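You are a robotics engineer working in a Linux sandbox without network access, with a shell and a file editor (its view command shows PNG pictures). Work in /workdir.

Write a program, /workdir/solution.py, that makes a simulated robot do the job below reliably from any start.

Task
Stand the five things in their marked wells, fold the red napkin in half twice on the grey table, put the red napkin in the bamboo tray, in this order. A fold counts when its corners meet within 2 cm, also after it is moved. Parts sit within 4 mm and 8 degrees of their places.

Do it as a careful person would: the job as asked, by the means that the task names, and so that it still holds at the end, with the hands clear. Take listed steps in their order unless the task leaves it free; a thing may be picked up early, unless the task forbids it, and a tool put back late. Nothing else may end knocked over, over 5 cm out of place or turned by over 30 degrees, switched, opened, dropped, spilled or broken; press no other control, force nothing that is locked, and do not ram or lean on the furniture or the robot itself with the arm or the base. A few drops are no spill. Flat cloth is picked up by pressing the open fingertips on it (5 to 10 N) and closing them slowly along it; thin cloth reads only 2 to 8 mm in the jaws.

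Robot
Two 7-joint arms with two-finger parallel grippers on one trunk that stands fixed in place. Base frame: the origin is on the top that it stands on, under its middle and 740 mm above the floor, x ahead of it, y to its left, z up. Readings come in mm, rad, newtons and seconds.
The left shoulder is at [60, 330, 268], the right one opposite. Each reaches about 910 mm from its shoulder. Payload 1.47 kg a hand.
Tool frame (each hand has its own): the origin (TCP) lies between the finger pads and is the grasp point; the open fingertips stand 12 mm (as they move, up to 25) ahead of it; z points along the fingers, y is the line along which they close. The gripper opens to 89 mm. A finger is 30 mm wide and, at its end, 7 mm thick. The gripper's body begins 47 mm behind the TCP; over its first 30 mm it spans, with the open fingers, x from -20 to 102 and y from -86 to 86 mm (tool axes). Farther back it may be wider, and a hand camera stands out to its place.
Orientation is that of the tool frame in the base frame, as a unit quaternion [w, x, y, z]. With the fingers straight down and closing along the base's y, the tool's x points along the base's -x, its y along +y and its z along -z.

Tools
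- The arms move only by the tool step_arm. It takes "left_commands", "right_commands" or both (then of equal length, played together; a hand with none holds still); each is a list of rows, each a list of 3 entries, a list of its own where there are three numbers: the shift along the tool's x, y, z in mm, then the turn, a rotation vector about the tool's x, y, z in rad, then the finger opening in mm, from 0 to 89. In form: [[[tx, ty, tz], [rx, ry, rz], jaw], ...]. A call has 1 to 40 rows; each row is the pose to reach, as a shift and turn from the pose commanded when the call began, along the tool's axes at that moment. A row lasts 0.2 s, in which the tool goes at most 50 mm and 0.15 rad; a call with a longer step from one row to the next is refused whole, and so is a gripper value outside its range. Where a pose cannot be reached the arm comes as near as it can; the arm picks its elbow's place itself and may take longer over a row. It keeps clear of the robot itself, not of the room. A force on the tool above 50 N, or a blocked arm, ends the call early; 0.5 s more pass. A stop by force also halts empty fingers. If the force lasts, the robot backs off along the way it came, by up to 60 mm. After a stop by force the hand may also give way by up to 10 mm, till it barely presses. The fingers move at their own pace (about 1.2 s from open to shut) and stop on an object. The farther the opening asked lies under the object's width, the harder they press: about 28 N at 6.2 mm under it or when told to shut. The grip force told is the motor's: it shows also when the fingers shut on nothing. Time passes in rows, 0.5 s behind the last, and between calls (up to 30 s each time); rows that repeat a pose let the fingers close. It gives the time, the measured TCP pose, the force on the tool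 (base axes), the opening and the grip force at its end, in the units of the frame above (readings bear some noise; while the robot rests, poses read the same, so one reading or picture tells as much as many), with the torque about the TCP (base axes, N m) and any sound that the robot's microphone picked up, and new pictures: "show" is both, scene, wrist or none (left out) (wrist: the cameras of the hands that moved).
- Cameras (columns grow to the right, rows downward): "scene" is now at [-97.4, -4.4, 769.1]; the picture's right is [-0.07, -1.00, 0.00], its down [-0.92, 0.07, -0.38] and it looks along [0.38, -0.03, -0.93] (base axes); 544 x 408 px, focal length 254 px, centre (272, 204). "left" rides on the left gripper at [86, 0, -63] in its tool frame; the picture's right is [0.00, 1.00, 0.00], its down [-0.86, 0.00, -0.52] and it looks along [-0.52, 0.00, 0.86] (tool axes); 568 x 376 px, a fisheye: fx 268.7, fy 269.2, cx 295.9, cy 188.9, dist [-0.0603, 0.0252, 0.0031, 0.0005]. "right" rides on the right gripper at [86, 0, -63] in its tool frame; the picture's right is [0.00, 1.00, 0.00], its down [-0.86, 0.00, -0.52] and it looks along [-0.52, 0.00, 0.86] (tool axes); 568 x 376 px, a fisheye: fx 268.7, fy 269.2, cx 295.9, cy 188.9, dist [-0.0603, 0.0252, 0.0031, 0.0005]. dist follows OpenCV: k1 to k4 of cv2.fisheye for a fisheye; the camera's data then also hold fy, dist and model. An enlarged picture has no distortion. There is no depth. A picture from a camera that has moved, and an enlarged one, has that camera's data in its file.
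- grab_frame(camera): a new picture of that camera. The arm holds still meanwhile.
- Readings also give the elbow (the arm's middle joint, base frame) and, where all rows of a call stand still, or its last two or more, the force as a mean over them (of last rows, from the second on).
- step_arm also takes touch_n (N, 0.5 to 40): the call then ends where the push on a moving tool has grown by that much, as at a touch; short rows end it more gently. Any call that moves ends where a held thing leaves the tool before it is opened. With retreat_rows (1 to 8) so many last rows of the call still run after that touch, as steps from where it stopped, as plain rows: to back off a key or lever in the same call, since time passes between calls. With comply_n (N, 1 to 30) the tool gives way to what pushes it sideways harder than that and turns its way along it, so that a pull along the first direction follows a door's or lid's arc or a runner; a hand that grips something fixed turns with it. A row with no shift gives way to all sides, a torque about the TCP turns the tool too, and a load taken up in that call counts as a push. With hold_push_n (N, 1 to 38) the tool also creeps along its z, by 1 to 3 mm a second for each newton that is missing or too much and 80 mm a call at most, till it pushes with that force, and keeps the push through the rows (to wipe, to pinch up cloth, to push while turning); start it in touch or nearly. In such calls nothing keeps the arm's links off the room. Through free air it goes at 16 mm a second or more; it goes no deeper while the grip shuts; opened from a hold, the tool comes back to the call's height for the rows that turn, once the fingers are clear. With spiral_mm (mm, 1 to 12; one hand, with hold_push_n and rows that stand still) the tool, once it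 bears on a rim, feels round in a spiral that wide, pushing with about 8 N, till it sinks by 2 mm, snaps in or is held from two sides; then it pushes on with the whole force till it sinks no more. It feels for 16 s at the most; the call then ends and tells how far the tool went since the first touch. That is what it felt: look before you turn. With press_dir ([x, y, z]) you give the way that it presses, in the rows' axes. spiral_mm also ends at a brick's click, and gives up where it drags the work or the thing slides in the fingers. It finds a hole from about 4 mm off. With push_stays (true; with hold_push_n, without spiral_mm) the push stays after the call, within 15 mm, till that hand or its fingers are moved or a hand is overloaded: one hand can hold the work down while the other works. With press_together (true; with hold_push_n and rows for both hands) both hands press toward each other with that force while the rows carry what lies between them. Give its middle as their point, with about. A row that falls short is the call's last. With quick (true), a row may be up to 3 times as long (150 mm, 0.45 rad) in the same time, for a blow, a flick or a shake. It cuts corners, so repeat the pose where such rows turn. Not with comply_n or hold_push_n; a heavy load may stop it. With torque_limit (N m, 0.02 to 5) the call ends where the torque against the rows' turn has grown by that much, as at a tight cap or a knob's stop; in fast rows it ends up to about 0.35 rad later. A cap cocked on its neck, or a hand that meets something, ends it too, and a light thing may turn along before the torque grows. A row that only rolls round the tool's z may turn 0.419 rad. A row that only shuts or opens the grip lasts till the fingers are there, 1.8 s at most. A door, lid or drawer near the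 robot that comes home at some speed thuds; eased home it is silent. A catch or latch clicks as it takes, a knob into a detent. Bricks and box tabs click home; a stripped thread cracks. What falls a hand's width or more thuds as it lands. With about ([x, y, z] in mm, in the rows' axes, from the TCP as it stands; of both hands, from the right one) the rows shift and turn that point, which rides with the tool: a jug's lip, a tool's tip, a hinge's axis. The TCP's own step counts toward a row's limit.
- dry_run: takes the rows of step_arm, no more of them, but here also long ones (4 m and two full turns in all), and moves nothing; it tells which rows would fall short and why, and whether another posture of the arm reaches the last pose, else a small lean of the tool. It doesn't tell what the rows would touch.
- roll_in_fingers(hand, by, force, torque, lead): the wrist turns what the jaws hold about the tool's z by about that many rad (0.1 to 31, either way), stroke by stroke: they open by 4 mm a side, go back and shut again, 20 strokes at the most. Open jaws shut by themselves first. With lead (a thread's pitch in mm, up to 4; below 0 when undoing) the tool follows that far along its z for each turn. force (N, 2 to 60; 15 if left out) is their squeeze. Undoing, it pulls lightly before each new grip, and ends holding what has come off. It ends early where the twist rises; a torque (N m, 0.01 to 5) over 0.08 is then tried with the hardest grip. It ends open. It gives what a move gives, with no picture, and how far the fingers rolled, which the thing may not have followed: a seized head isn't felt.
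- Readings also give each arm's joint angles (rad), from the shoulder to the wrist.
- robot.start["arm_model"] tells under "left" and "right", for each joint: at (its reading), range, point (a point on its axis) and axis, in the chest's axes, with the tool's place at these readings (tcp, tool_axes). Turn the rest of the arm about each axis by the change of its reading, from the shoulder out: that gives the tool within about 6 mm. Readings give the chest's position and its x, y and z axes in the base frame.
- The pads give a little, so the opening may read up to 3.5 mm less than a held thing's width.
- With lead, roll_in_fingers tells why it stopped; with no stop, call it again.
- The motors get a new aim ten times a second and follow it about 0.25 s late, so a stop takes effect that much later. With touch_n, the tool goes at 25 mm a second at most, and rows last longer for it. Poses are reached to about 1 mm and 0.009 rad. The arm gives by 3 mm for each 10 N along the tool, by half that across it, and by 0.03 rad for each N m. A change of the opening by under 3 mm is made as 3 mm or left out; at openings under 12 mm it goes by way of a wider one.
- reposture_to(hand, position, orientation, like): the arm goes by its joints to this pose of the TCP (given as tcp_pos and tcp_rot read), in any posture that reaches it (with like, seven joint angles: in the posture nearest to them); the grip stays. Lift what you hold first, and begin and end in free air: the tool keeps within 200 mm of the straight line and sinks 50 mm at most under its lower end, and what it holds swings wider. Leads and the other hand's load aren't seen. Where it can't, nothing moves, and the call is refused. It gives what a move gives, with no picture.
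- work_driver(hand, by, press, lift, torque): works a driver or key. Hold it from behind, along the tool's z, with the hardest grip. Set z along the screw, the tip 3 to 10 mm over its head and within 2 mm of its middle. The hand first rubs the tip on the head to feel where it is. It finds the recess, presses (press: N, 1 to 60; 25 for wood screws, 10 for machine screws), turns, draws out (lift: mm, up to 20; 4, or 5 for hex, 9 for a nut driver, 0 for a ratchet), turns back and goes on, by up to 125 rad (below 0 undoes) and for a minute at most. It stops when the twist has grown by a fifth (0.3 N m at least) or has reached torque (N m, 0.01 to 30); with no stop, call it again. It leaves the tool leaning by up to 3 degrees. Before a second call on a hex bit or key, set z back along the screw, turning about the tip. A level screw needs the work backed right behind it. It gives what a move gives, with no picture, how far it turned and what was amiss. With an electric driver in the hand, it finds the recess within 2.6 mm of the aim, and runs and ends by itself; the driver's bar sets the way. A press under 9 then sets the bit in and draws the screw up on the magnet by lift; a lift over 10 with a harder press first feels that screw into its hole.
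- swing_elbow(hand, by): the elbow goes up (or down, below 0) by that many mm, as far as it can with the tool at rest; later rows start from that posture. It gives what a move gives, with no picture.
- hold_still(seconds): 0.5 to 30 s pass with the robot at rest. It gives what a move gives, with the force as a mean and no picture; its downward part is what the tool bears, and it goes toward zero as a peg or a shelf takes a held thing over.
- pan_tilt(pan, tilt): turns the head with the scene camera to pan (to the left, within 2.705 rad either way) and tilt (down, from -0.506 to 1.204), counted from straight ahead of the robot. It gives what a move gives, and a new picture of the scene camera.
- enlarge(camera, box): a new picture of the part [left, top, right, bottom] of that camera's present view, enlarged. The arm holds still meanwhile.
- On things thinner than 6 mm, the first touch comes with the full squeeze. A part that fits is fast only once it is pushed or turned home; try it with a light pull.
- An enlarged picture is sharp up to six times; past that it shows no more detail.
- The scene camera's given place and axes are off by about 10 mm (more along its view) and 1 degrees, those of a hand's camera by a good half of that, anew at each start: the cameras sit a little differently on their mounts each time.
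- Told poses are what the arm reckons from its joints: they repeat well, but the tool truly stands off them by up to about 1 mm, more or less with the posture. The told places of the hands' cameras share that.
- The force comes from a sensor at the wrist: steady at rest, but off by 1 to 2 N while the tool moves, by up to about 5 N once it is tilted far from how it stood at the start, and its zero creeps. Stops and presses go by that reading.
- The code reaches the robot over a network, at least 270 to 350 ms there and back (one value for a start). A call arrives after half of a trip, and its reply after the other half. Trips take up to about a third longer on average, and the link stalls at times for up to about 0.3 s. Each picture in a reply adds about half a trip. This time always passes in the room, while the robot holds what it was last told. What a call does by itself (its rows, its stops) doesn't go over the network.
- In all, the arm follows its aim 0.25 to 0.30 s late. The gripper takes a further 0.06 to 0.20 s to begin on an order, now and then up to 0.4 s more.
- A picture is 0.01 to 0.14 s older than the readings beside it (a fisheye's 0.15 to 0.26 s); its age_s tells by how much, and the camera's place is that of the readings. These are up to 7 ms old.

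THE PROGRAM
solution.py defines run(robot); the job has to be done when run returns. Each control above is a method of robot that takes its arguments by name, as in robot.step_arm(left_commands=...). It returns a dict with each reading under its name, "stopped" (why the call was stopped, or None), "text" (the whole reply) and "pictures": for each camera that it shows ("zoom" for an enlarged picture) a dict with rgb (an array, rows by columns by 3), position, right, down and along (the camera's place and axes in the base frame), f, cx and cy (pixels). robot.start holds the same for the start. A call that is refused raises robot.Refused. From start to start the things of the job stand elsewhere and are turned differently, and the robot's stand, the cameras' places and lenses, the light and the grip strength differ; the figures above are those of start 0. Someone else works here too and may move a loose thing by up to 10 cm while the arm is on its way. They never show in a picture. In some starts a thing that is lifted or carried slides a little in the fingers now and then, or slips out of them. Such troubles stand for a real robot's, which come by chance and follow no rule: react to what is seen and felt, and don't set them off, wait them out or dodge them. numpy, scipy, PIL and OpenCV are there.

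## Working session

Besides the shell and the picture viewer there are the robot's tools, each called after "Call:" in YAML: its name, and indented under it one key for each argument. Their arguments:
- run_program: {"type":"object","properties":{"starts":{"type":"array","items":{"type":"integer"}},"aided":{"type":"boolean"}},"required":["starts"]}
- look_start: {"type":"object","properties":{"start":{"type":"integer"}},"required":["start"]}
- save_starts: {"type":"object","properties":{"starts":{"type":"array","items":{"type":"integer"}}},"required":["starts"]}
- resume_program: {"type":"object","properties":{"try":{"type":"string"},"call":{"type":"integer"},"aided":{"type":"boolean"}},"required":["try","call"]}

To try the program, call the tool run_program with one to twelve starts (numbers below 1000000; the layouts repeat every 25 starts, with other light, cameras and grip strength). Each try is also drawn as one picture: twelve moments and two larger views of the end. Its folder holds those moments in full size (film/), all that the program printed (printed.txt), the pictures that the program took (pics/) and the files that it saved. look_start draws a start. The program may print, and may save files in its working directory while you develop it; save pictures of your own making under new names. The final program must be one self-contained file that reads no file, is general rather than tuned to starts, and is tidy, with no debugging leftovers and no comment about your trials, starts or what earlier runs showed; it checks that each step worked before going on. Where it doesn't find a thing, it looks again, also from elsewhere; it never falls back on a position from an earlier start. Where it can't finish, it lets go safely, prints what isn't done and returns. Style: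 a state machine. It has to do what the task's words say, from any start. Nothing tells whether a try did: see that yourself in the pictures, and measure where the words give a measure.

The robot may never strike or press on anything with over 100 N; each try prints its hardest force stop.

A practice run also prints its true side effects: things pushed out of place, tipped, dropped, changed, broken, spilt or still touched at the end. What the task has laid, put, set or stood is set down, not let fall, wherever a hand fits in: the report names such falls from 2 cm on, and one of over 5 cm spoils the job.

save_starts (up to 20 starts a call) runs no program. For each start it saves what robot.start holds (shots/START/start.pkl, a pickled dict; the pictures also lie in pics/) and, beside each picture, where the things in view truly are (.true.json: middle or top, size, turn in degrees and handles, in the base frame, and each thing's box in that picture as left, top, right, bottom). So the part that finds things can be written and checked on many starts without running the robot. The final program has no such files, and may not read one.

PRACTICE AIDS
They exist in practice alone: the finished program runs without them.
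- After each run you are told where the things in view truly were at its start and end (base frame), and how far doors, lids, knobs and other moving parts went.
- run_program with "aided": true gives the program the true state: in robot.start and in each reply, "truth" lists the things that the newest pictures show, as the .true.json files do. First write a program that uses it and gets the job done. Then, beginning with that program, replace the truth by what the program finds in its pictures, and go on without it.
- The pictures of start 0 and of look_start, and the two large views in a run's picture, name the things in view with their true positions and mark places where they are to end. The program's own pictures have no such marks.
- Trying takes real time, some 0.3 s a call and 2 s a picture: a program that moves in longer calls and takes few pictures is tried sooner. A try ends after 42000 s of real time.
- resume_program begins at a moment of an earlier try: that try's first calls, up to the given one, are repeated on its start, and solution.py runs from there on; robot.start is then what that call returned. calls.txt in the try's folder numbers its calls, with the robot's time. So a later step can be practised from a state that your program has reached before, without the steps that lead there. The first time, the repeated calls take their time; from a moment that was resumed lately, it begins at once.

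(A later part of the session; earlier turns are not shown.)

```bash
cd /workdir && cat src/b_vision.py src/c_things.py
```

```text
# ---------------------------------------------------------------- cameras

CAMERA_PLACE = np.array([86.0, 0.0, -63.0])
CAMERA_AXES = np.array([[0, 1, 0], [-0.8555, 0, -0.5178], [-0.5178, 0, 0.8555]])
STRAIGHT_DOWN = 0.544   # the pitch at which a hand's camera looks straight down


class View:
    """A picture and its camera. fix is the camera's true shift and turn on its mount."""

    def __init__(self, picture, fix, hand=None):
        self.picture, self.hand = picture, hand
        self.rgb = np.asarray(picture["rgb"], np.float32)
        self.focal = np.array([picture["f"], picture.get("fy", picture["f"])], float)
        self.centre = np.array([picture["cx"], picture["cy"]], float) - 0.5
        self.dist = picture["dist"] if picture.get("model") == "fisheye" else None
        self.mount(fix)

    def mount(self, fix):
        told = np.array([self.picture[name] for name in ("right", "down", "along")], float)
        self.place = np.array(self.picture["position"], float) + fix[:3] @ told
        self.axes = matrix_of(fix[3:]).T @ told

    def project(self, points):
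        local = (points - self.place) @ self.axes.T
        flat = local[..., :2] / np.maximum(local[..., 2:], 1.0)
        if self.dist is not None:
            radius = np.maximum(length(flat), 1e-9)
            slant = np.arctan(radius)
            bent = slant * np.polyval([*self.dist[::-1], 1.0], slant ** 2)
            flat = flat * (bent / radius)[..., None]
        return flat * self.focal + self.centre

    def sample(self, image, points, outside=0):
        """The image's values where a two-dimensional array of points is seen."""
        return cv2.remap(image, self.project(points).astype(np.float32), None, cv2.INTER_LINEAR,
                         borderValue=(outside,) * 4)

    def open_part(self):
        """1 where the picture shows the room, 0 where it shows the hand or lies off the lens."""
        mask = np.ones(self.rgb.shape[:2], np.float32)
        if self.dist is not None:
            rows, columns = np.indices(mask.shape)
            mask[np.hypot(columns - self.centre[0], rows - self.centre[1]) > 1.04 * self.focal[0]] = 0
        if self.hand is not None:
            place, axes, opening = self.hand
            half, tip = opening / 2, FINGERTIP + 2 - 11 * (opening / 89) ** 3
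            boxes = [((-17, 17), (side * (half - 2), side * (half + wide)), ends)
                     for side in (-1, 1) for wide, ends in ((14, (-25, tip)), (38, (-60, tip - 44)))]
            for box in boxes + [((-20, 24), (-90, 90), (-70, -45))]:
                corners = np.stack(np.meshgrid(*[np.linspace(*ends, 3) for ends in box]), -1)
                pixels = self.project(corners.reshape(-1, 3) @ axes.T + place)
                cv2.fillConvexPoly(mask, cv2.convexHull(np.clip(pixels, -9e3, 9e3).astype(np.int32)), 0)
        return mask


class Plan:
    """A square grid of places in a level plane; rows run along x and columns along y."""

    def __init__(self, low, high, cell):
        self.low, self.cell = np.array(low, float), cell
        lines = [np.arange(a, b, cell) for a, b in zip(low, high)]
        self.places = np.stack(np.meshgrid(*lines, indexing="ij"), -1)

    def draw(self, view, image, z, outside=0):
        return view.sample(image, at_height(self.places, z), outside)

    def place_of(self, pixels):
        """Places of (column, row) pairs."""
        return self.low + np.asarray(pixels, float)[..., ::-1] * self.cell

    def pixel_of(self, places):
        return ((np.asarray(places, float) - self.low) / self.cell)[..., ::-1]


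def blurred(image, sigma):
    return cv2.GaussianBlur(image, (0, 0), sigma)


def trace_circle(view, image, middle, z, radius, reach, rising=False, mask=None):
    """Follows a level circle's edge, looking reach to either side of where it is expected.

    Returns its middle, its radius and the share of its round that was seen as an edge.
    rising asks for an image that grows brighter outward.
    """
    ways, middle = ring(72), np.array(middle, float)
    mask = view.open_part() if mask is None else mask
    share = 0.0
    for span in (reach, max(reach / 2.5, 1.2), 1.2):
        offsets = np.linspace(-span, span, 41)
        points = at_height(middle + ways[:, None] * (radius + offsets)[:, None], z)
        slope = np.gradient(view.sample(image, points).reshape(72, 41, -1), offsets, axis=1)
        slope = slope.mean(-1) if rising else length(slope)
        slope[:, [0, -1]] = 0
        best = slope.argmax(1)
        usable = (view.sample(mask, points).min(1) > 0.99) & (slope.max(1) > 1.5) & (best > 1) & (best < 39)
        if usable.sum() < 12:
            return middle, radius, 0.0
        design, edges = np.c_[ways, np.ones(72)][usable], offsets[best][usable]
        weights, change = np.ones(len(edges)), np.zeros(3)
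        for scale in (span, span / 2, span / 4, 0.35, 0.35):
            change = np.linalg.solve((design.T * weights) @ design + np.diag([0.05, 0.05, 2.0]),
                                     (design.T * weights) @ edges)
            weights = 1 / (1 + ((edges - design @ change) / scale) ** 2) ** 2
        middle, radius = middle + change[:2], radius + change[2]
        share = np.sum(np.abs(edges - design @ change) < 0.6) / 72
    return middle, radius, share


# ---------------------------------------------------------------- tray

TRAY_SIZE = np.array([300.0, 258.0])
TRAY_RIM = 20.0
TRAY_FLOOR = 5.0
TRAY_OPEN = np.array([[-64.0, -123.0], [144.0, 123.0]])    # the open part, from the tray's middle
WELL_TOP = 21.5
WELLS = np.array([[-112.0, y] for y in (-100.0, -54.0, -6.0, 39.0, 90.0)])
WELL_RADII = np.array([16.0, 16.0, 18.0, 13.0, 28.0])


def on_tray(tray, points):
    """Base-frame places of points given in the frame of a tray at (x, y, turn)."""
    return tray[:2] + turned(points, tray[2])


def beyond_tray(tray, places):
    """How far places lie outside the tray; below zero they lie within it."""
    return (np.abs(turned(places - tray[:2], -tray[2])) - TRAY_SIZE / 2).max(-1)


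def corners_of(low, high):
    return np.array([low, [high[0], low[1]], high, [low[0], high[1]]], float)


def find_tray(view):
    """The tray's rough (x, y, turn): a yellow rectangle of its size with no yellow round it."""
    plan = Plan((-20, -400), (680, 660), 5.0)
    red, green, blue = np.moveaxis(plan.draw(view, blurred(view.rgb, 1.0), TRAY_RIM) + 8, -1, 0)
    tint = np.log(np.sqrt(red * green) / blue)
    grey = np.median(tint[np.abs(plan.places - (250, 0)).max(-1) < 220])
    yellow = ((tint - grey > 0.22) & (green > 0.62 * red) & (green > 45)).astype(np.float32)
    offsets = Plan((-225, -225), (226, 226), 5.0).places
    best = (0.0, None)
    for turn in np.radians(np.arange(-24, 25, 3)):
        beyond = beyond_tray(np.array([0, 0, turn]), offsets)
        inner, outer = beyond < 0, (beyond > 0) & (beyond < 30)
        pattern = (inner / inner.sum() - 0.8 * outer / outer.sum()).astype(np.float32)
        score = cv2.filter2D(yellow, -1, pattern, borderType=cv2.BORDER_CONSTANT)
        if score.max() > best[0]:
            best = score.max(), np.r_[plan.places.reshape(-1, 2)[score.argmax()], turn]
    return best[1] if best[0] > 0.5 else None


def find_wells(view, tray, wanted, reach):
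    """Middles of the wanted wells, by number, that are seen within reach of where they were."""
    light = blurred(view.rgb[..., :2].mean(-1), 0.8)
    mask = view.open_part()
    middles = on_tray(tray, WELLS)
    margin = reach + 45
    plan = Plan(middles.min(0) - margin, middles.max(0) + margin, 1.0)
    flat = blurred(np.log(plan.draw(view, light, WELL_TOP) + 10), 1.5)
    clear = cv2.erode(plan.draw(view, mask, WELL_TOP), np.ones((9, 9)))
    slopes = np.array(np.gradient(flat)) * clear
    slopes *= 0.03 / np.maximum(np.hypot(*slopes), 0.03)
    offsets = Plan((-32, -32), (33, 33), 1.0).places
    rims = {}
    for i in wanted:
        band = np.exp(-0.5 * (length(offsets) - WELL_RADII[i]) ** 2)
        outward = offsets / np.maximum(length(offsets), 1)[..., None] * (band / band.sum())[..., None]
        rims[i] = sum(cv2.filter2D(slopes[k].astype(np.float32), -1, outward[..., k]) for k in (0, 1))
    shifts = Plan((-reach, -reach), (reach + 1, reach + 1), 1.0).places
    broad = {i: cv2.dilate(rim, np.ones((7, 7))) + rim for i, rim in rims.items()}
    best = (-np.inf, middles)
    for turn in np.radians(np.arange(-6, 7, 2)):
        row = middles[2] + turned(middles - middles[2], turn)
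        score = sum(cv2.remap(broad[i], plan.pixel_of(row[i] + shifts).astype(np.float32), None, 1)
                    for i in wanted) - 0.01 * abs(turn)
        if score.max() > best[0]:
            best = score.max(), row + shifts.reshape(-1, 2)[score.argmax()]
    found = {}
    for i in wanted:
        near = np.where(length(plan.places - best[1][i]) < 7, rims[i], -1)
        guess = plan.places.reshape(-1, 2)[near.argmax()]
        middle, radius, share = trace_circle(view, light, guess, WELL_TOP, WELL_RADII[i], 3.0, True, mask)
        if share > 0.5 and abs(radius / WELL_RADII[i] - 1) < 0.12:
            found[i] = middle
    return found


def word_slimness(view, tray, well):
    """Length over height of the word that is printed beside a well."""
    cells = Plan((-84, WELLS[well, 1] - 23), (-66, WELLS[well, 1] + 23), 0.4).places
    light = view.sample(view.rgb.mean(-1), at_height(on_tray(tray, cells), WELL_TOP))
    paper = cv2.morphologyEx(blurred(light, 1.0), cv2.MORPH_CLOSE, np.ones((11, 11)))
    ink = 1 - blurred(light, 1.0) / np.maximum(paper, 1)
    across, along = cells[ink > 0.45 * np.percentile(ink, 98)].T
    return np.ptp(np.percentile(along, [3, 97])) / max(np.ptp(np.percentile(across, [8, 92])), 1.0)


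def read_labels(view, tray):
    """The well for each label. Three go by their size; PEPPER is a slimmer word than SALT."""
    salt, pepper = sorted((0, 1), key=lambda well: word_slimness(view, tray, well))
    return {"SALT": salt, "PEPPER": pepper, "OIL": 2, "PICKS": 3, "WATER": 4}


def calibrate(sightings, tray, fix, known):
    """Fits the tray's place, and the camera's mount unless it is known, to the wells as seen.

    sightings lists (view, well numbers, pixels). Returns the tray, the camera's fix and
    the largest miss in mm.
    """
    def misses(values):
        found = []
        for view, numbers, pixels in sightings:
            view.mount(values[3:])
            wells = at_height(on_tray(values[:3], WELLS[numbers]), WELL_TOP)
            found.append((view.project(wells) - pixels) * (view.place[2] - WELL_TOP) / view.focal)
        return np.concatenate(found).ravel()

    guess = np.r_[tray, fix]
    spread = np.r_[100, 100, 0.1, np.array([5, 5, 8, 0.01, 0.01, 0.01]) * (0.02 if known else 1)]
    fit = least_squares(lambda values: np.r_[misses(values) / 0.5, (values - guess) / spread],
                        guess, x_scale=spread)
    return fit.x[:3], fit.x[3:], np.abs(misses(fit.x)).max()


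# ---------------------------------------------------------------- the five things

@dataclass(frozen=True)
class Kind:
    """A thing's shape, its look and where it is gripped."""
    name: str
    label: str      # of its well
    radius: float   # where it is gripped
    height: float
    top: float      # radius of its top
    shade: tuple    # its side against the table: log brightness, log red/green, log blue/green
    grip: float     # height of the TCP on it
    reach: float    # how far the TCP stands short of its axis

    @property
    def opening(self):
        return 2 * self.radius + 18


KINDS = (Kind("toothpick case", "PICKS", 12, 72, 12.3, (-0.75, -0.18, 0.16), 66, 13),
         Kind("water cup", "WATER", 28.5, 72, 29.2, (-0.5, 0.0, 0.0), 74, 11),
         Kind("oil cruet", "OIL", 17, 76, 12.4, (-0.75, -0.13, -0.38), 54, 13),
         Kind("pepper shaker", "PEPPER", 15, 63, 14.2, (-1.05, 0.0, 0.0), 58, 14),
         Kind("salt shaker", "SALT", 15, 63, 14.2, (-0.1, 0.04, -0.07), 58, 14))
GRIP_PITCH = 0.8
PLACING_HEADING = 2.07  # from the tray's x axis; leaves the fingers room among the wells
CARRY_HEIGHT = 95.0     # of a carried thing's foot
LEAST_SCORE = 0.15


def shades_of(view):
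    """Log brightness, log red/green and log blue/green of each pixel, against the table's grey."""
    red, green, blue = np.moveaxis(np.log(blurred(view.rgb, 0.7) + 5), -1, 0)
    shades = np.stack([(red + green + blue) / 3, red - green, blue - green], -1)
    table = Plan((120, -420), (480, 80), 8.0)
    samples = table.draw(view, shades, 0)[table.draw(view, view.open_part(), 0) > 0.99]
    unred = samples[:, 1] < np.percentile(samples[:, 1], 10) + 0.25
    return shades - np.median(samples[unred], axis=0)


def ring_evidence(image, seen, radius):
    """For each cell of a plan, how fully edges run round it at that many cells."""
    along_x, along_y = np.gradient(blurred(image, 0.7), axis=(0, 1))
    xx, yy, xy = [(a * b).sum(-1) for a, b in ((along_x,) * 2, (along_y,) * 2, (along_x, along_y))]
    weight = seen / (xx + yy + 0.05 ** 2)
    offsets = Plan((-int(radius) - 3,) * 2, (int(radius) + 4,) * 2, 1.0).places
    band = np.exp(-0.5 * ((length(offsets) - radius) / 0.7) ** 2)
    twice = 2 * np.arctan2(offsets[..., 1], offsets[..., 0])
    return (cv2.filter2D((xx - yy) * weight, -1, band * np.cos(twice))
            + cv2.filter2D(2 * xy * weight, -1, band * np.sin(twice))) / band.sum()


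def standing_scores(views, kinds, plan, floor=0.0):
    """How well each kind's top edge and side shade fit at each place of the plan."""
    scores = {kind: np.full(plan.places.shape[:2], 0.3 * np.log(0.1)) for kind in kinds}
    counts = {kind: np.full(plan.places.shape[:2], 0.3) for kind in kinds}
    for view in views:
        shades, mask = shades_of(view), view.open_part()
        sides = [plan.draw(view, shades, floor + z) for z in (22, 30, 38)]
        for kind in kinds:
            top = floor + kind.height
            seen = cv2.erode(plan.draw(view, mask, top), np.ones((5, 5)))
            edge = ring_evidence(plan.draw(view, shades, top), seen, kind.top / plan.cell)
            match = np.mean([1 / (1 + (((side - kind.shade) / (0.4, 0.13, 0.15)) ** 2).sum(-1))
                             for side in sides], axis=0)
            fit = blurred(edge * (0.2 + 0.8 * match), 0.6)
            scores[kind] += seen * np.log(np.maximum(fit, 0.02))
            counts[kind] += seen
    return {kind: np.exp(scores[kind] / counts[kind]) for kind in kinds}


def find_things(views, kinds, plan, free):
    """Places of those of the kinds that stand on the plan's free cells, no two in one spot."""
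    choices = []
    for kind, score in standing_scores(views, kinds, plan).items():
        score *= free
        peaks = [(LEAST_SCORE, kind, None)]
        while len(peaks) < 4 and score.max() > LEAST_SCORE:
            place = plan.places.reshape(-1, 2)[score.argmax()]
            peaks.append((score.max(), kind, place))
            score[length(plan.places - place) < 22] = 0
        choices.append(peaks)

    def worth(choice):
        standing = [(kind, place) for _, kind, place in choice if place is not None]
        apart = all(length(p - q) > a.radius + b.radius - 4 for (a, p), (b, q) in combinations(standing, 2))
        return apart * sum(score for score, _, _ in choice)

    return {kind: place for _, kind, place in max(product(*choices), key=worth) if place is not None}


def trace_top(view, kind, place, floor, reach, mask=None):
    """The middle of a thing's top, if its round edge shows within reach of the place."""
    shades = blurred(np.log(view.rgb + 10), 0.6) * 60
    middle, radius, share = trace_circle(view, shades, place, floor + kind.height, kind.top, reach,
                                         mask=mask)
    return middle if share > 0.55 and abs(radius / kind.top - 1) < 0.17 else None


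def grip_pose(kind, place, floor, heading):
    """The hand's pose that grips a thing whose foot is at that place and height."""
    return pose_of(place - kind.reach * unit(heading), floor + kind.grip, heading, GRIP_PITCH)


def clearance(pose, opening, others):
    """The least room between the hand and the other things, given as (kind, place, floor)."""
    points = hand_points(opening) @ axes_of(pose).T + pose[:3]
    room = [np.hypot(np.maximum(length(points[:, :2] - place) - kind.radius, 0),
                     np.maximum(points[:, 2] - floor - kind.height, 0)).min()
            for kind, place, floor in others]
    return min(room, default=np.inf)


def approach_pose(grip):
    """From here the hand's camera sees the thing that it is about to grip."""
    return raised(shifted(grip, -25 * unit(grip[3])), 68)


def carry_poses(kind, grip, well, heading):
    """From the grip up, round the robot's trunk, to where the well shows beyond the thing."""
    behind = well - (2.3 * kind.top + 30) * unit(heading)
    return [raised(grip, CARRY_HEIGHT), grip_pose(kind, (max(grip[0], 310), -50), CARRY_HEIGHT, heading),
            grip_pose(kind, behind, CARRY_HEIGHT, heading)]


def ways_to_grip(arm, kind, places, well, placing_heading):
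    """Grips by which the thing can be taken to its well, the best first, as (hold, heading)."""
    others = [(other, at, 0.0) for other, at in places.items() if other is not kind]
    rated = []
    for slant, shy in product(np.radians(np.arange(-176, 177, 8)), (0, 4)):
        hold, heading = replace(kind, reach=kind.reach + shy), angle_of(places[kind] - arm.foot) + slant
        grip = grip_pose(hold, places[kind], 0.0, heading)
        room = clearance(grip, kind.opening, others)
        if room > 3 and arm.foot_room(grip, kind.opening) > FOOT_ROOM:
            rated.append((min(room, 20) - 3 * abs(slant - 1.6) - 3 * shy, hold, heading, grip))
    for _, hold, heading, grip in sorted(rated, key=lambda way: -way[0]):
        stops = [approach_pose(grip), grip, *carry_poses(hold, grip, well, placing_heading)]
        joints = arm.posture(stops[0])
        poses = [pose for a, b in zip(stops, stops[1:]) for pose in steps_between(a, b, 60, 0.3)]
        if joints is not None and arm.follow(joints, poses) is not None:
            yield hold, heading
```

```bash
cd /workdir && for f in dev/log.py dev/fixed.py dev/trace.py dev/k4.py dev/m.py dev/fix.py dev/hands.py dev/mont.py; do echo "### $f"; cat $f; done; ls runs dev
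```

```text
### dev/log.py
import sys, pickle, time, traceback
np.set_printoptions(precision=2, suppress=True, linewidth=170)
class Logged:
    """dev wrapper: logs calls"""
    def __init__(s, robot):
        s.r = robot; s.start = robot.start; s.Refused = robot.Refused; s.n = 0; s.f = open('calls.log', 'w'); s.truth = robot.start.get('truth'); s.t0=time.time()
        if 'right' not in s.start.get('pictures', {}):
            s.start = dict(s.start); s.start['pictures'] = pickle.load(open('/workdir/shots/0/start.pkl', 'rb'))['pictures']
    nap = None
    def __getattr__(s, name):
        def call(**kw):
            r = getattr(s.r, name)(**kw); s.n += 1
            if r.get('truth'): s.truth = r['truth']
            o = {k: (len(v) if k.endswith('commands') else v) for k, v in kw.items() if k not in ('like', 'orientation')}
            line = f"{s.n} {name} {o} real {time.time()-s.t0:.0f}"
            if 'right_tcp_pos' in r:
                hs = [h for h in HANDS if h + '_commands' in kw or kw.get('hand') == h]
                line += f" t={r['clock']} " + ' '.join(f"|{h[0]} {r[h+'_tcp_pos']} F{r[h+'_force']} gap {r[h+'_finger_gap']} gf {r[h+'_grip_force']}" for h in hs) + f" {r['stopped']}"
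            keys = ('clock','left_','right_','chest','head','left joints','right joints','left elbow','right elbow')
            if name not in ('enlarge','grab_frame'):
                for l in r['text'].split('\n'):
                    if l and not l.startswith(keys) and 'every row is in reach' not in l: line += '\n      > ' + l[:330]
            print(line, file=s.f, flush=True)
            return r
        return call
    def true(s, name):
        for t in s.truth or []:
            if t['name'] == name: return t
def keep(name, obj):
    pickle.dump(obj, open(name + '.pkl', 'wb'))
VIEWS = []
_look = Rig.look
def look_logged(self, camera, around=None):
    v = _look(self, camera, around)
    VIEWS.append(dict(picture=v.picture, hand=v.hand, fix=self.fix[camera].copy(), camera=camera, truth=self.robot.truth, n=self.robot.n, tag=getattr(self, 'tag', '')))
    return v
Rig.look = look_logged
def dev_run(main):
    def run(robot):
        sys.stdout = open('log.txt', 'w', buffering=1)
        try: main(Logged(robot))
        except Exception: traceback.print_exc(file=sys.stdout)
        keep('views', VIEWS)
    return run
### dev/fixed.py
FIX = np.array([-0.509118227774085, -0.3332856295032247, 4.849446023231955, -0.0005752898568385023, -0.0035865180177959916, -0.00399600990095742]); TRAY_Y = 270
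BASE = 23
### dev/trace.py
# dev: traces states and key functions
def _wrap_state(name):
    f = getattr(Job, name)
    def g(self, *a):
        self.rig.tag = name; print('STATE', name, self.rig.reading['clock'], 'call', self.rig.robot.n)
        return f(self, *a)
    g.__name__ = name; setattr(Job, name, g)
for _n in 'recover locate_tray measure_wells survey_things pick carry place check_seat survey_napkin spread fold_once fold_again check_fold stow check_tray'.split():
    if hasattr(Job, _n): _wrap_state(_n)
def _truth(robot):
    t = robot.true('red napkin')
    return None if t is None else np.array(t['own_corners'])
_outl = Job.napkin_outlines
def _outl2(self, count):
    o = _outl(self, count); t = self.rig.robot.true('red napkin')
    if t: print('   TRUE', np.array(t['own_corners']).astype(int).tolist(), t['lies_open'], 'top', t['top_z'])
    sq, stray = square_of(o[len(o) // 2]); print('   square', sq.round().astype(int).tolist(), 'sides', length(sq - np.roll(sq, 1, 0)).round(), 'stray', round(stray, 1))
    self.rig.robot.nap = t
    return o
Job.napkin_outlines = _outl2
_pinch = pinch_cloth
def pinch_cloth(rig, pinches, *a, **k):
    t = getattr(rig.robot, 'nap', None)
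    if isinstance(t, dict):
        c = np.array(t['own_corners'])
        print('   pinch', {h: (p[:2].round().tolist(), round(p[3], 1), 'corner', int(length(c[:, :2] - p[:2]).argmin()), round(length(c[:, :2] - p[:2]).min())) for h, p in pinches.items()})
    try: _pinch(rig, pinches, *a, **k)
    finally: print('   pinched', [(rig.measured(h)[0][2].round(1), rig.gap(h)) for h in pinches])
_feel = Rig.feel
def _feel2(self, goals, *a):
    r = _feel(self, goals, *a)
    print('   feel', r, [(self.measured(h)[0].round(1).tolist(), round(self.measured(h)[0][2] - goals[h][-1][2], 1), self.force(h).tolist()) for h in goals]); return r
Rig.feel = _feel2
_tt = trace_top
def trace_top(view, kind, place, floor, *a):
    r = _tt(view, kind, place, floor, *a); print('   top', kind.label, floor, None if r is None else r - place); return r
def main(robot):
    job = Job(robot)
    if robot.start['clock'] > 5:
        job.rig.fix['right'] = FIX; job.waiting = []; job.tray = np.array([300.5, TRAY_Y, 0.]); job.wells = {'x': 0}
        job.locate_tray = RESUME(job) if 'RESUME' in globals() else job.locate_tray
    job.run()
run = dev_run(main)
### dev/k4.py
def true_nap(rig, what):
    t = rig.robot.true('red napkin'); c = np.array(t['own_corners'])
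    print('  ', what, c.astype(int).tolist(), t['lies_open'], 'top', t['top_z'], 'sides', length(c - np.roll(c, -1, 0)).round(), 'call', rig.robot.n, 't', rig.reading['clock']); return c
def look_nap(rig):
    rig.park_left(); rig.travel('right', LOOKOUTS[1], 89)
    v = rig.look('right'); o = napkin_outline(v)
    rig.look('right', at_height(corners_of((140, -300), (500, 110)), 0))
    return o, true_nap(rig, 'TRUE')
def in_hand(rig, hands, cams=('scene',)):
    for c in cams: rig.robot.grab_frame(camera=c)
    c = true_nap(rig, 'now')
    for h in hands:
        p, ax = rig.measured(h); i = length(c - p).argmin(); print('   -', h, p.round(), 'corner', i, 'in tool', (ax.T @ (c[i] - p)).round(), 'gap', rig.gap(h), rig.force(h))
def true_pair(o, c, pair):
    tips = tips_of(o, [o]); a, b = [min(tips, key=lambda t: length(t.place - c[i, :2])) for i in pair]
    if (b.index - a.index) % len(o) > len(o) / 2: a, b = b, a
    print('   tips', a.place, b.place, 'arc', (b.index - a.index) % len(o) * 2, a.edges, b.edges); return a, b
def do_spread(rig, a, b, limit=110):
    plan = take_up_position(rig, roomiest(rig, spreadings(a, b, limit))); print('  ', plan.pinches, plan.course.way)
    todo = dict(plan.pinches)
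    for opening in (32, 40, 50):
        pinch_cloth(rig, todo, opening); in_hand(rig, HANDS)
        todo = {h: p for h, p in todo.items() if not 0.8 < rig.gap(h) < 8}
        if not todo: break
    stages = plan.course.lifting(plan.pinches, plan.apart); carry_cloth(rig, stages, 45)
    rig.feel(goals_of(widened(stages[-1], plan.widest + 12)), 4, 3); in_hand(rig, HANDS, ('left', 'right', 'scene'))
    hanging = widened(stages[-1], length(span_of({h: rig.pose(h) for h in HANDS})) - 6)
    carry_cloth(rig, plan.course.laying(hanging), 35); in_hand(rig, HANDS, ('left', 'right'))
    smooth_out(rig, HANDS); in_hand(rig, HANDS, ('left', 'right'))
    lift_off(rig, HANDS)
def spread_of(c): return length(c[:, None, :2] - c[:, :2]).round().astype(int).tolist()
def do_handle(rig, plans, opening, force=7, aside=22, drift=(0, 0)):
    plan = take_up_position(rig, roomiest(rig, plans)); print('  ', plan.pinches, plan.course.way)
    pinch_cloth(rig, plan.pinches, opening, force, drift); in_hand(rig, HANDS); print('   gf', [rig.reading[h + '_grip_force'] for h in HANDS])
    stages = plan.course.lifting({h: shifted(p, drift) for h, p in plan.pinches.items()}, plan.apart); carry_cloth(rig, stages, 25)
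    in_hand(rig, HANDS, ('left', 'right'))
    carry_cloth(rig, plan.course.laying(stages[-1]), 25); in_hand(rig, HANDS, ('left', 'right'))
    rig.set_jaws(HANDS, 26); lift_off(rig, HANDS, aside * unit(plan.course.way))
def sq(o):
    c, stray = square_of(o); print('   square', c.round().tolist(), length(c - np.roll(c, -1, 0)), stray); return c
### dev/m.py
def main(robot):
    rig = Rig(robot); rig.fix['right'] = FIX; rig.tag = 'nap'
    o = napkin_outline(rig.look('right')); q = sq(o)
    i = length(q - np.roll(q, -1, 0)).argmax(); q = np.roll(q, -i, 0)
    do_handle(rig, halvings(np.array([q[:2].mean(0), q[2:].mean(0)]), (410, -50), 0), 58, 8)
    o, c = look_nap(rig); print(spread_of(c)); q = sq(o)
    if np.max(spread_of(c)) > 40: return
    i = (q + np.roll(q, -1, 0))[:, 0].argmax(); q = np.roll(q, -i, 0)
    do_handle(rig, halvings(q[:2] - (8, 0), (408, 250), 0, 5.0), 40, 8, 8, (-18, 0))
    rig.park_left(); rig.travel('right', LOOKOUTS[2], 89); rig.look('right'); print(spread_of(true_nap(rig, 'END')))
run = dev_run(main)
### dev/fix.py
import sys,pickle,numpy as np
exec(open('dev/lib.py').read())
run=sys.argv[1]; V=load(f'runs/{run}/views.pkl'); s=int(run.split('start')[1])
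ty=320 if s%25 in (3,5,23) else 220 if s%25 in (11,14,15) else 270
open('dev/fixed.py','w').write(f"FIX = np.array({V[-1]['fix'].tolist()}); TRAY_Y = {ty}\n")
### dev/hands.py
import cv2,numpy as np,glob,sys,os
fs=sorted(glob.glob(f'runs/{sys.argv[1]}/pics/*.png'))
fs=[f for f in fs if 'scene' not in f][int(sys.argv[2]) if len(sys.argv)>2 else 0:][:15]
t=[]
for f in fs:
    i=cv2.imread(f); i=i[60:376,140:456] if 'zoom' not in f else i
    i=np.clip(cv2.resize(i,(340,340),interpolation=cv2.INTER_AREA)*1.3,0,255).astype('u1'); cv2.putText(i,os.path.basename(f)[:-4],(3,14),0,0.5,(0,255,0),1); t.append(i)
while len(t)%5: t.append(t[0]*0)
cv2.imwrite('pics/m.png',np.vstack([np.hstack(t[k:k+5]) for k in range(0,len(t),5)]))
### dev/mont.py
import sys,cv2,numpy as np,glob,os
# usage: mont.py rundir cols name...
d=sys.argv[1]; cols=int(sys.argv[2]); names=sys.argv[3:]
fs=[]
for n in names: fs+=sorted(glob.glob(f'{d}/{n}.png') or glob.glob(f'{d}/pics/{n}.png'))
W=min(568,1800//cols); H=int(W*0.75)
t=[]
for f in fs:
    im=cv2.imread(f); k=min(W/im.shape[1],H/im.shape[0]); im=cv2.resize(im,None,fx=k,fy=k,interpolation=cv2.INTER_AREA)
    o=np.zeros((H,W,3),np.uint8); o[:im.shape[0],:im.shape[1]]=im[:H,:W]; cv2.putText(o,os.path.basename(f)[:-4],(3,14),0,0.5,(0,255,0),1); t.append(o)
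while len(t)%cols: t.append(np.zeros((H,W,3),np.uint8))
cv2.imwrite('/workdir/pics/m.png',np.vstack([np.hstack(t[i:i+cols]) for i in range(0,len(t),cols)]))
dev:
base.py
c1.py
e1.py
e2.py
e3.py
e4.py
e5.py
e6.py
e7.py
fix.py
fixed.py
hands.py
k1.py
k2.py
k3.py
k4.py
kin.py
lib.py
log.py
m.py
mont.py
outl.pkl
p1.py
show.sh
src_old
t1.py
t10.py
t11.py
t12.py
t2.py
t3.py
t4.py
t5.py
t6.py
t7.py
t8.py
t9.py
trace.py
whole.py

runs:
002_start1
004_start0
005_start0
006_start10
006_start15
006_start3
006_start7
007_start3
008_start7
009_start0
009_start1
009_start3
010_start15
011_start0
011_start11
011_start12
011_start14
011_start19
011_start2
011_start20
011_start22
011_start23
011_start24
011_start5
011_start8
012_start0
012_start14
012_start22
012_start5
013_start0
014_start0
014_start14
014_start22
014_start23
014_start5
014_start8
015_start0
015_start22
016_start5
017_start5
018_start5
019_start0
019_start1
019_start11
019_start13
019_start2
019_start4
019_start6
019_start9
020_start0
021_start0
022_start0
023_start0
024_start0
025_start0
026_start0
027_start0
028_start0
029_start0
030_start0
031_start0
```

```bash
cd /workdir && cat runs/031_start0/log.txt | cut -c1-230; echo; cat runs/030_start0/log.txt | cut -c1-230 | head -30; echo; cat runs/029_start0/log.txt | cut -c1-230 | head -30
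```

```text
   square [[148.0, 23.0], [150.0, -144.0], [484.0, -143.0], [484.0, 23.0]] [167.   333.96 165.46 335.93] 5.04737089209965
   {'left': array([316.42,   6.7 ,  33.  ,   1.57,   0.  ,   0.  ]), 'right': array([ 316.62, -127.52,   33.  ,   -1.57,    0.  ,    0.  ])} 0
   now [[467, 19, 1], [174, 31, 1], [191, 36, 2], [463, 16, 2]] 0.44 top 34.0 sides [293.  18. 273.   5.] call 11 t 501.1
   - left [316.   7.  36.] corner 2 in tool [  30. -125.   35.] gap 4.4 [ 0.1 -1.1 -0.3]
   - right [ 316. -128.   36.] corner 3 in tool [-143. -147.   35.] gap 2.4 [ 0.   0.  -0.2]
   gf [5.6, 27.7]
   now [[221, 32, 19], [214, 34, 21], [211, 38, 31], [229, 28, 23]] 0.06 top 189.0 sides [ 8. 11. 22. 10.] call 14 t 505.2
   - left [215.  16. 198.] corner 2 in tool [ 22.  -3. 167.] gap 4.4 [ 0.6 -0.5 -0.4]
   - right [ 216. -114.  199.] corner 3 in tool [-168.  -31.  150.] gap 2.4 [0.3 0.3 0. ]
   now [[254, 39, 1], [253, 40, 1], [262, 43, 3], [268, 35, 1]] 0.25 top 29.0 sides [ 1. 10. 10. 15.] call 17 t 510.1
   - left [410.  15.  37.] corner 3 in tool [  19. -108.   99.] gap 4.0 [ 0.4 -0.2 -0.3]
   - right [ 410. -116.   36.] corner 3 in tool [-151.  108.   99.] gap 2.4 [-0.1  0.1 -0.1]
   TRUE [[252, 38, 1], [251, 40, 1], [260, 42, 3], [266, 35, 1]] 0.26 top 19.0 sides [ 2.  9.  9. 14.] call 26 t 533.2
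[[0, 2, 9, 14], [2, 0, 9, 16], [9, 9, 0, 9], [14, 16, 9, 0]]
   square [[245.0, -130.0], [413.0, -126.0], [418.0, 36.0], [251.0, 45.0]] [168.4  162.82 167.89 174.66] 8.731274784968937
   {'left': array([409.78,  20.47,  33.  ,   1.54,   0.  ,   0.  ]), 'right': array([ 405.87, -110.29,   33.  ,    4.68,    0.  ,    0.  ])} 0
   now [[247, 43, 1], [246, 45, 1], [264, 52, 3], [261, 39, 1]] 0.24 top 29.0 sides [ 2. 19. 13. 15.] call 34 t 556.4
   - left [392.  20.  37.] corner 2 in tool [  28. -128.   34.] gap 4.0 [ 0.2 -0.8 -0.2]
   - right [ 388. -110.   36.] corner 3 in tool [-145.  132.   36.] gap 2.8 [ 0.  -0.1 -0.2]
   gf [27.8, 28.0]
   now [[220, 340, 31], [216, 338, 32], [186, 330, 60], [218, 331, 32]] 0.06 top 193.0 sides [ 5. 42. 43.  9.] call 37 t 562.2
   - left [212. 315. 202.] corner 2 in tool [  5.  69. 128.] gap 4.0 [-0.1 -0.2 -0.2]
   - right [212. 187. 202.] corner 2 in tool [-144.   26.  142.] gap 2.8 [ 0.2  0.1 -0.3]
   now [[248, 330, 6], [247, 328, 7], [268, 341, 7], [253, 323, 6]] 0.25 top 38.0 sides [ 2. 25. 23.  9.] call 40 t 567.7
   - left [408. 314.  40.] corner 2 in tool [  27. -107.   96.] gap 4.0 [-0.5 -0.4  0.1]
   - right [406. 186.  41.] corner 3 in tool [-120.  132.  107.] gap 2.8 [0.3 0.1 0. ]
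   END [[247, 330, 6], [247, 328, 7], [267, 341, 8], [253, 323, 6]] 0.27 top 24.0 sides [ 2. 24. 23.  9.] call 47 t 588.5
[[0, 2, 23, 9], [2, 0, 24, 8], [23, 24, 0, 23], [9, 8, 23, 0]]

   square [[148.0, 23.0], [150.0, -144.0], [484.0, -143.0], [484.0, 23.0]] [167.   333.96 165.46 335.93] 5.04737089209965
   {'left': array([316.42,   6.7 ,  33.  ,   1.57,   0.  ,   0.  ]), 'right': array([ 316.62, -127.52,   33.  ,   -1.57,    0.  ,    0.  ])} 0
   now [[467, 23, 1], [174, 25, 1], [178, 22, 2], [462, 19, 2]] 0.44 top 22.0 sides [293.   5. 284.   6.] call 10 t 498.0
   - left [320.   2.  26.] corner 3 in tool [ 17. 142.  26.] gap 2.4 [-1.  -0.9 22.2]
   - right [ 320. -124.   26.] corner 3 in tool [-144. -141.   26.] gap 2.0 [-2.7 -1.  25.4]
   now [[238, 8, 7], [196, 21, 32], [182, 13, 28], [240, 17, 26]] 0.1 top 187.0 sides [51. 17. 58. 21.] call 14 t 502.0
   - left [215.  16. 193.] corner 1 in tool [  6. -19. 161.] gap 2.4 [ 0.7 -3.5 -0.5]
   - right [ 214. -115.  196.] corner 2 in tool [-153.   15.  149.] gap 2.0 [ 0.   2.9 -0.2]
   now [[251, 30, 1], [265, 44, 1], [259, 38, 3], [280, 36, 1]] 0.23 top 29.0 sides [20.  9. 21. 30.] call 17 t 507.2
   - left [410.  16.  32.] corner 3 in tool [  20. -100.   90.] gap 2.4 [-0.4 -1.3  0.1]
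   - right [ 410. -115.   35.] corner 3 in tool [-151.   98.   93.] gap 2.0 [0.3 0.8 0.5]
   TRUE [[252, 30, 1], [266, 45, 1], [260, 38, 2], [280, 36, 1]] 0.25 top 34.0 sides [21.  9. 20. 29.] call 26 t 529.6
[[0, 21, 11, 29], [21, 0, 9, 17], [11, 9, 0, 20], [29, 17, 20, 0]]
   square [[249.0, -125.0], [412.0, -128.0], [413.0, 39.0], [254.0, 42.0]] [163.09 167.35 158.86 166.85] 7.65972623044839
   {'left': array([385.77,  23.44,  33.  ,   1.57,   0.  ,   0.  ]), 'right': array([ 385.44, -111.91,   33.  ,    4.71,    0.  ,    0.  ])} 0
   now [[266, 31, 1], [286, 43, 1], [286, 39, 3], [296, 35, 1]] 0.21 top 42.0 sides [23.  4. 11. 30.] call 33 t 553.7
   - left [392.  18.  28.] corner 3 in tool [ 17. -96.  25.] gap 4.0 [-0.3  2.  26.7]
   - right [ 392. -108.   27.] corner 3 in tool [-142.   97.   26.] gap 3.6 [ 0.3 -0.6 24.9]
Traceback (most recent call last):
  File "solution.py", line 1381, in run
    try: main(Logged(robot))
         ~~~~^^^^^^^^^^^^^^^
  File "solution.py", line 1445, in main
    do_handle(rig, halvings(q[:2] - (27, 0), (392, 250), 0, 5.0), 25, 8)
    ~~~~~~~~~^^^^^^^^^^^^^^^^^^^^^^^^^^^^^^^^^^^^^^^^^^^^^^^^^^^^^^^^^^^
  File "solution.py", line 1429, in do_handle
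    stages = plan.course.lifting(plan.pinches, plan.apart); carry_cloth(rig, stages, 25)
                                                            ~~~~~~~~~~~^^^^^^^^^^^^^^^^^
  File "solution.py", line 1052, in carry_cloth
    rig.move(goals_of(*stages), stride)

   square [[148.0, 23.0], [150.0, -144.0], [484.0, -143.0], [484.0, 23.0]] [166.99 333.96 165.5  335.93] 5.04737089209965
   {'left': array([316.42,   6.7 ,  33.  ,   1.57,   0.  ,   0.  ]), 'right': array([ 316.62, -127.54,   33.  ,   -1.57,    0.  ,    0.  ])} 0
   now [[467, 26, 1], [173, 24, 1], [177, 21, 2], [463, 23, 2]] 0.44 top 26.0 sides [294.   5. 286.   5.] call 10 t 500.2
   - left [320.   2.  27.] corner 2 in tool [  19. -143.   23.] gap 2.8 [-0.3 -1.6 19.8]
   - right [ 320. -124.   26.] corner 2 in tool [-145.  143.   25.] gap 5.6 [-0.8 -0.3 21.5]
Traceback (most recent call last):
  File "solution.py", line 1378, in run
    try: main(Logged(robot))
         ~~~~^^^^^^^^^^^^^^^
  File "solution.py", line 1439, in main
    do_handle(rig, halvings(np.array([q[:2].mean(0), q[2:].mean(0)]), (410, -50), 0), 20)
    ~~~~~~~~~^^^^^^^^^^^^^^^^^^^^^^^^^^^^^^^^^^^^^^^^^^^^^^^^^^^^^^^^^^^^^^^^^^^^^^^^^^^^
  File "solution.py", line 1426, in do_handle
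    stages = plan.course.lifting(plan.pinches, plan.apart); carry_cloth(rig, stages, 25)
                                                            ~~~~~~~~~~~^^^^^^^^^^^^^^^^^
  File "solution.py", line 1049, in carry_cloth
    rig.move(goals_of(*stages), stride)
    ~~~~~~~~^^^^^^^^^^^^^^^^^^^^^^^^^^^
  File "solution.py", line 299, in move
    raise Trouble(stopped or "a hand fell short of its goal")
<run_path>.Trouble: a hand fell short of its goal
```

```bash
cd /workdir && cut -c1-260 runs/031_start0/calls.log | head -70; python3 dev/hands.py 031_start0 0
```

```text
1 hold_still {'seconds': 0.5} real 3 t=469.4  None
2 grab_frame {'camera': 'right'} real 5
3 reposture_to {'hand': 'right', 'position': [316.61602428726457, -127.52527058896783, 170.00019729966044]} real 22 t=476.8 |r [316.3, -127.7, 170.4] F[0.3, 0.0, 0.0] gap 88.4 gf 0.0 None
4 step_arm {'right_commands': 1} real 26 t=478.6 |r [316.5, -127.6, 170.4] F[0.1, 0.2, -0.1] gap 32.4 gf 0.0 None
5 reposture_to {'hand': 'left', 'position': [316.4193400004321, 6.711106354402432, 169.85664407890403]} real 40 t=484.7 |l [316.0, 7.0, 169.9] F[0.4, -0.8, -0.1] gap 26.0 gf 0.1 None
6 step_arm {'left_commands': 1} real 44 t=485.9 |l [316.3, 7.2, 170.0] F[0.5, -0.9, -0.1] gap 32.0 gf 0.0 None
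7 dry_run {'left_commands': 13, 'right_commands': 13} real 45
8 step_arm {'left_commands': 5, 'right_commands': 5} real 50 t=488.1 |l [316.3, 6.9, 32.5] F[0.1, -0.9, 0.5] gap 58.0 gf 0.0 |r [316.4, -127.2, 33.1] F[0.1, 0.1, 0.4] gap 58.4 gf 0.1 None
9 step_arm {'left_commands': 19, 'right_commands': 19, 'hold_push_n': 8} real 237 t=500.0 |l [318.2, 4.8, 26.6] F[0.0, -0.7, 8.8] gap 4.4 gf 6.4 |r [318.3, -125.7, 26.6] F[-1.3, -0.2, 11.5] gap 2.4 gf 28.0 None
10 step_arm {'left_commands': 1, 'right_commands': 1} real 257 t=501.1 |l [316.2, 7.1, 36.5] F[0.1, -1.1, -0.3] gap 4.4 gf 5.6 |r [316.4, -128.1, 36.5] F[0.0, 0.0, -0.2] gap 2.4 gf 27.7 None
11 grab_frame {'camera': 'scene'} real 263
12 step_arm {'left_commands': 13, 'right_commands': 13} real 318 t=505.2 |l [214.9, 15.5, 197.6] F[0.6, -0.5, -0.4] gap 4.4 gf 6.4 |r [215.7, -114.3, 199.3] F[0.3, 0.3, 0.0] gap 2.4 gf 27.7 None
13 grab_frame {'camera': 'left'} real 324
14 grab_frame {'camera': 'right'} real 331
15 step_arm {'left_commands': 14, 'right_commands': 14} real 391 t=510.1 |l [410.4, 15.4, 36.6] F[0.4, -0.2, -0.3] gap 4.0 gf 5.7 |r [409.8, -116.0, 36.5] F[-0.1, 0.1, -0.1] gap 2.4 gf 28.3 None
16 grab_frame {'camera': 'left'} real 398
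17 grab_frame {'camera': 'right'} real 407
18 step_arm {'left_commands': 1, 'right_commands': 1} real 425 t=512.6 |l [410.3, 15.3, 36.7] F[0.2, -0.2, -0.6] gap 26.0 gf 0.0 |r [409.6, -115.7, 36.6] F[-0.1, 0.2, 0.0] gap 25.6 gf 0.2 None
19 step_arm {'left_commands': 7, 'right_commands': 7} real 443 t=515.7 |l [431.9, 14.8, 169.7] F[0.1, -0.8, -0.8] gap 26.0 gf 0.1 |r [433.0, -115.0, 168.9] F[-0.1, 0.0, 0.0] gap 25.6 gf 0.1 None
20 reposture_to {'hand': 'left', 'position': [363.05478743882554, 640.2329727699246, 263.7077728463204]} real 462 t=521.5 |l [362.6, 640.6, 264.3] F[-0.1, -0.7, -0.7] gap 26.0 gf 0.0 None
21 reposture_to {'hand': 'right', 'position': [449.99302516246723, -80.02760265397671, 319.98247904797387]} real 478 t=527.8 |r [450.0, -79.7, 319.4] F[0.0, 0.1, -0.2] gap 25.6 gf 0.0 None
22 step_arm {'right_commands': 1} real 484 t=529.9 |r [450.1, -79.8, 319.3] F[0.2, 0.1, -0.1] gap 88.4 gf 0.0 None
23 hold_still {'seconds': 0.5} real 488 t=531.2  None
24 grab_frame {'camera': 'right'} real 490
25 hold_still {'seconds': 0.5} real 495 t=533.2  None
26 enlarge {'camera': 'right', 'box': [168, 43, 410, 243]} real 497
27 reposture_to {'hand': 'right', 'position': [405.8590773409201, -110.29634649734504, 169.85619400362435]} real 515 t=540.3 |r [406.4, -110.4, 169.1] F[-0.1, 0.1, 0.0] gap 88.4 gf 0.1 None
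28 step_arm {'right_commands': 1} real 520 t=542.2 |r [406.5, -110.3, 170.0] F[0.0, 0.1, -0.1] gap 32.0 gf 0.1 None
29 step_arm {'left_commands': 20} real 534 t=547.2 |l [409.2, 19.9, 170.0] F[0.5, -0.8, -0.5] gap 32.0 gf 0.1 None
30 dry_run {'left_commands': 13, 'right_commands': 13} real 536
31 step_arm {'left_commands': 5, 'right_commands': 5} real 546 t=550.2 |l [409.6, 20.2, 32.8] F[0.5, -1.0, -0.1] gap 40.0 gf 0.0 |r [406.1, -110.5, 33.0] F[0.1, -0.2, -0.3] gap 40.0 gf 0.0 None
32 step_arm {'left_commands': 16, 'right_commands': 16, 'hold_push_n': 8} real 622 t=554.8 |l [394.3, 18.2, 28.0] F[2.5, -0.5, 8.2] gap 6.0 gf 9.4 |r [391.1, -108.4, 27.3] F[1.6, 0.2, 7.9] gap 3.2 gf 27.8 None
33 step_arm {'left_commands': 1, 'right_commands': 1} real 655 t=556.4 |l [391.5, 20.3, 37.1] F[0.2, -0.8, -0.2] gap 4.0 gf 27.8 |r [388.2, -110.1, 36.4] F[0.0, -0.1, -0.2] gap 2.8 gf 28.0 None
34 grab_frame {'camera': 'scene'} real 662
35 step_arm {'left_commands': 22, 'right_commands': 22} real 761 t=562.2 |l [212.3, 315.3, 201.8] F[-0.1, -0.2, -0.2] gap 4.0 gf 28.2 |r [212.4, 186.6, 202.4] F[0.2, 0.1, -0.3] gap 2.8 gf 28.2 None
36 grab_frame {'camera': 'left'} real 770
37 grab_frame {'camera': 'right'} real 781
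38 step_arm {'left_commands': 14, 'right_commands': 14} real 865 t=567.7 |l [408.0, 314.4, 40.5] F[-0.5, -0.4, 0.1] gap 4.0 gf 28.2 |r [406.3, 186.1, 41.1] F[0.3, 0.1, 0.0] gap 2.8 gf 27.5 None
39 grab_frame {'camera': 'left'} real 872
40 grab_frame {'camera': 'right'} real 883
41 step_arm {'left_commands': 1, 'right_commands': 1} real 914 t=571.2 |l [408.0, 314.4, 40.5] F[-0.5, -0.5, 0.1] gap 26.0 gf 0.0 |r [407.6, 185.8, 41.1] F[0.3, 0.0, 0.2] gap 26.0 gf 0.1 None
42 step_arm {'left_commands': 7, 'right_commands': 7} real 933 t=573.6 |l [415.8, 314.8, 168.8] F[0.3, -0.7, -0.6] gap 26.0 gf 0.0 |r [415.6, 187.0, 169.9] F[0.2, 0.1, 0.0] gap 26.0 gf 0.0 None
43 reposture_to {'hand': 'left', 'position': [363.05478743882554, 640.2329727699246, 263.7077728463204]} real 947 t=578.6 |l [362.4, 640.4, 263.4] F[0.1, -0.4, -0.2] gap 26.0 gf 0.0 None
44 reposture_to {'hand': 'right', 'position': [323.00470985259045, 99.48593402723986, 314.5389756802357]} real 964 t=585.1 |r [322.9, 99.7, 314.5] F[0.3, 0.3, -0.1] gap 26.0 gf 0.0 None
45 step_arm {'right_commands': 1} real 968 t=587.2 |r [323.1, 99.7, 314.5] F[0.4, 0.2, -0.1] gap 88.8 gf 0.0 None
46 hold_still {'seconds': 0.5} real 972 t=588.5  None
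47 grab_frame {'camera': 'right'} real 975
```

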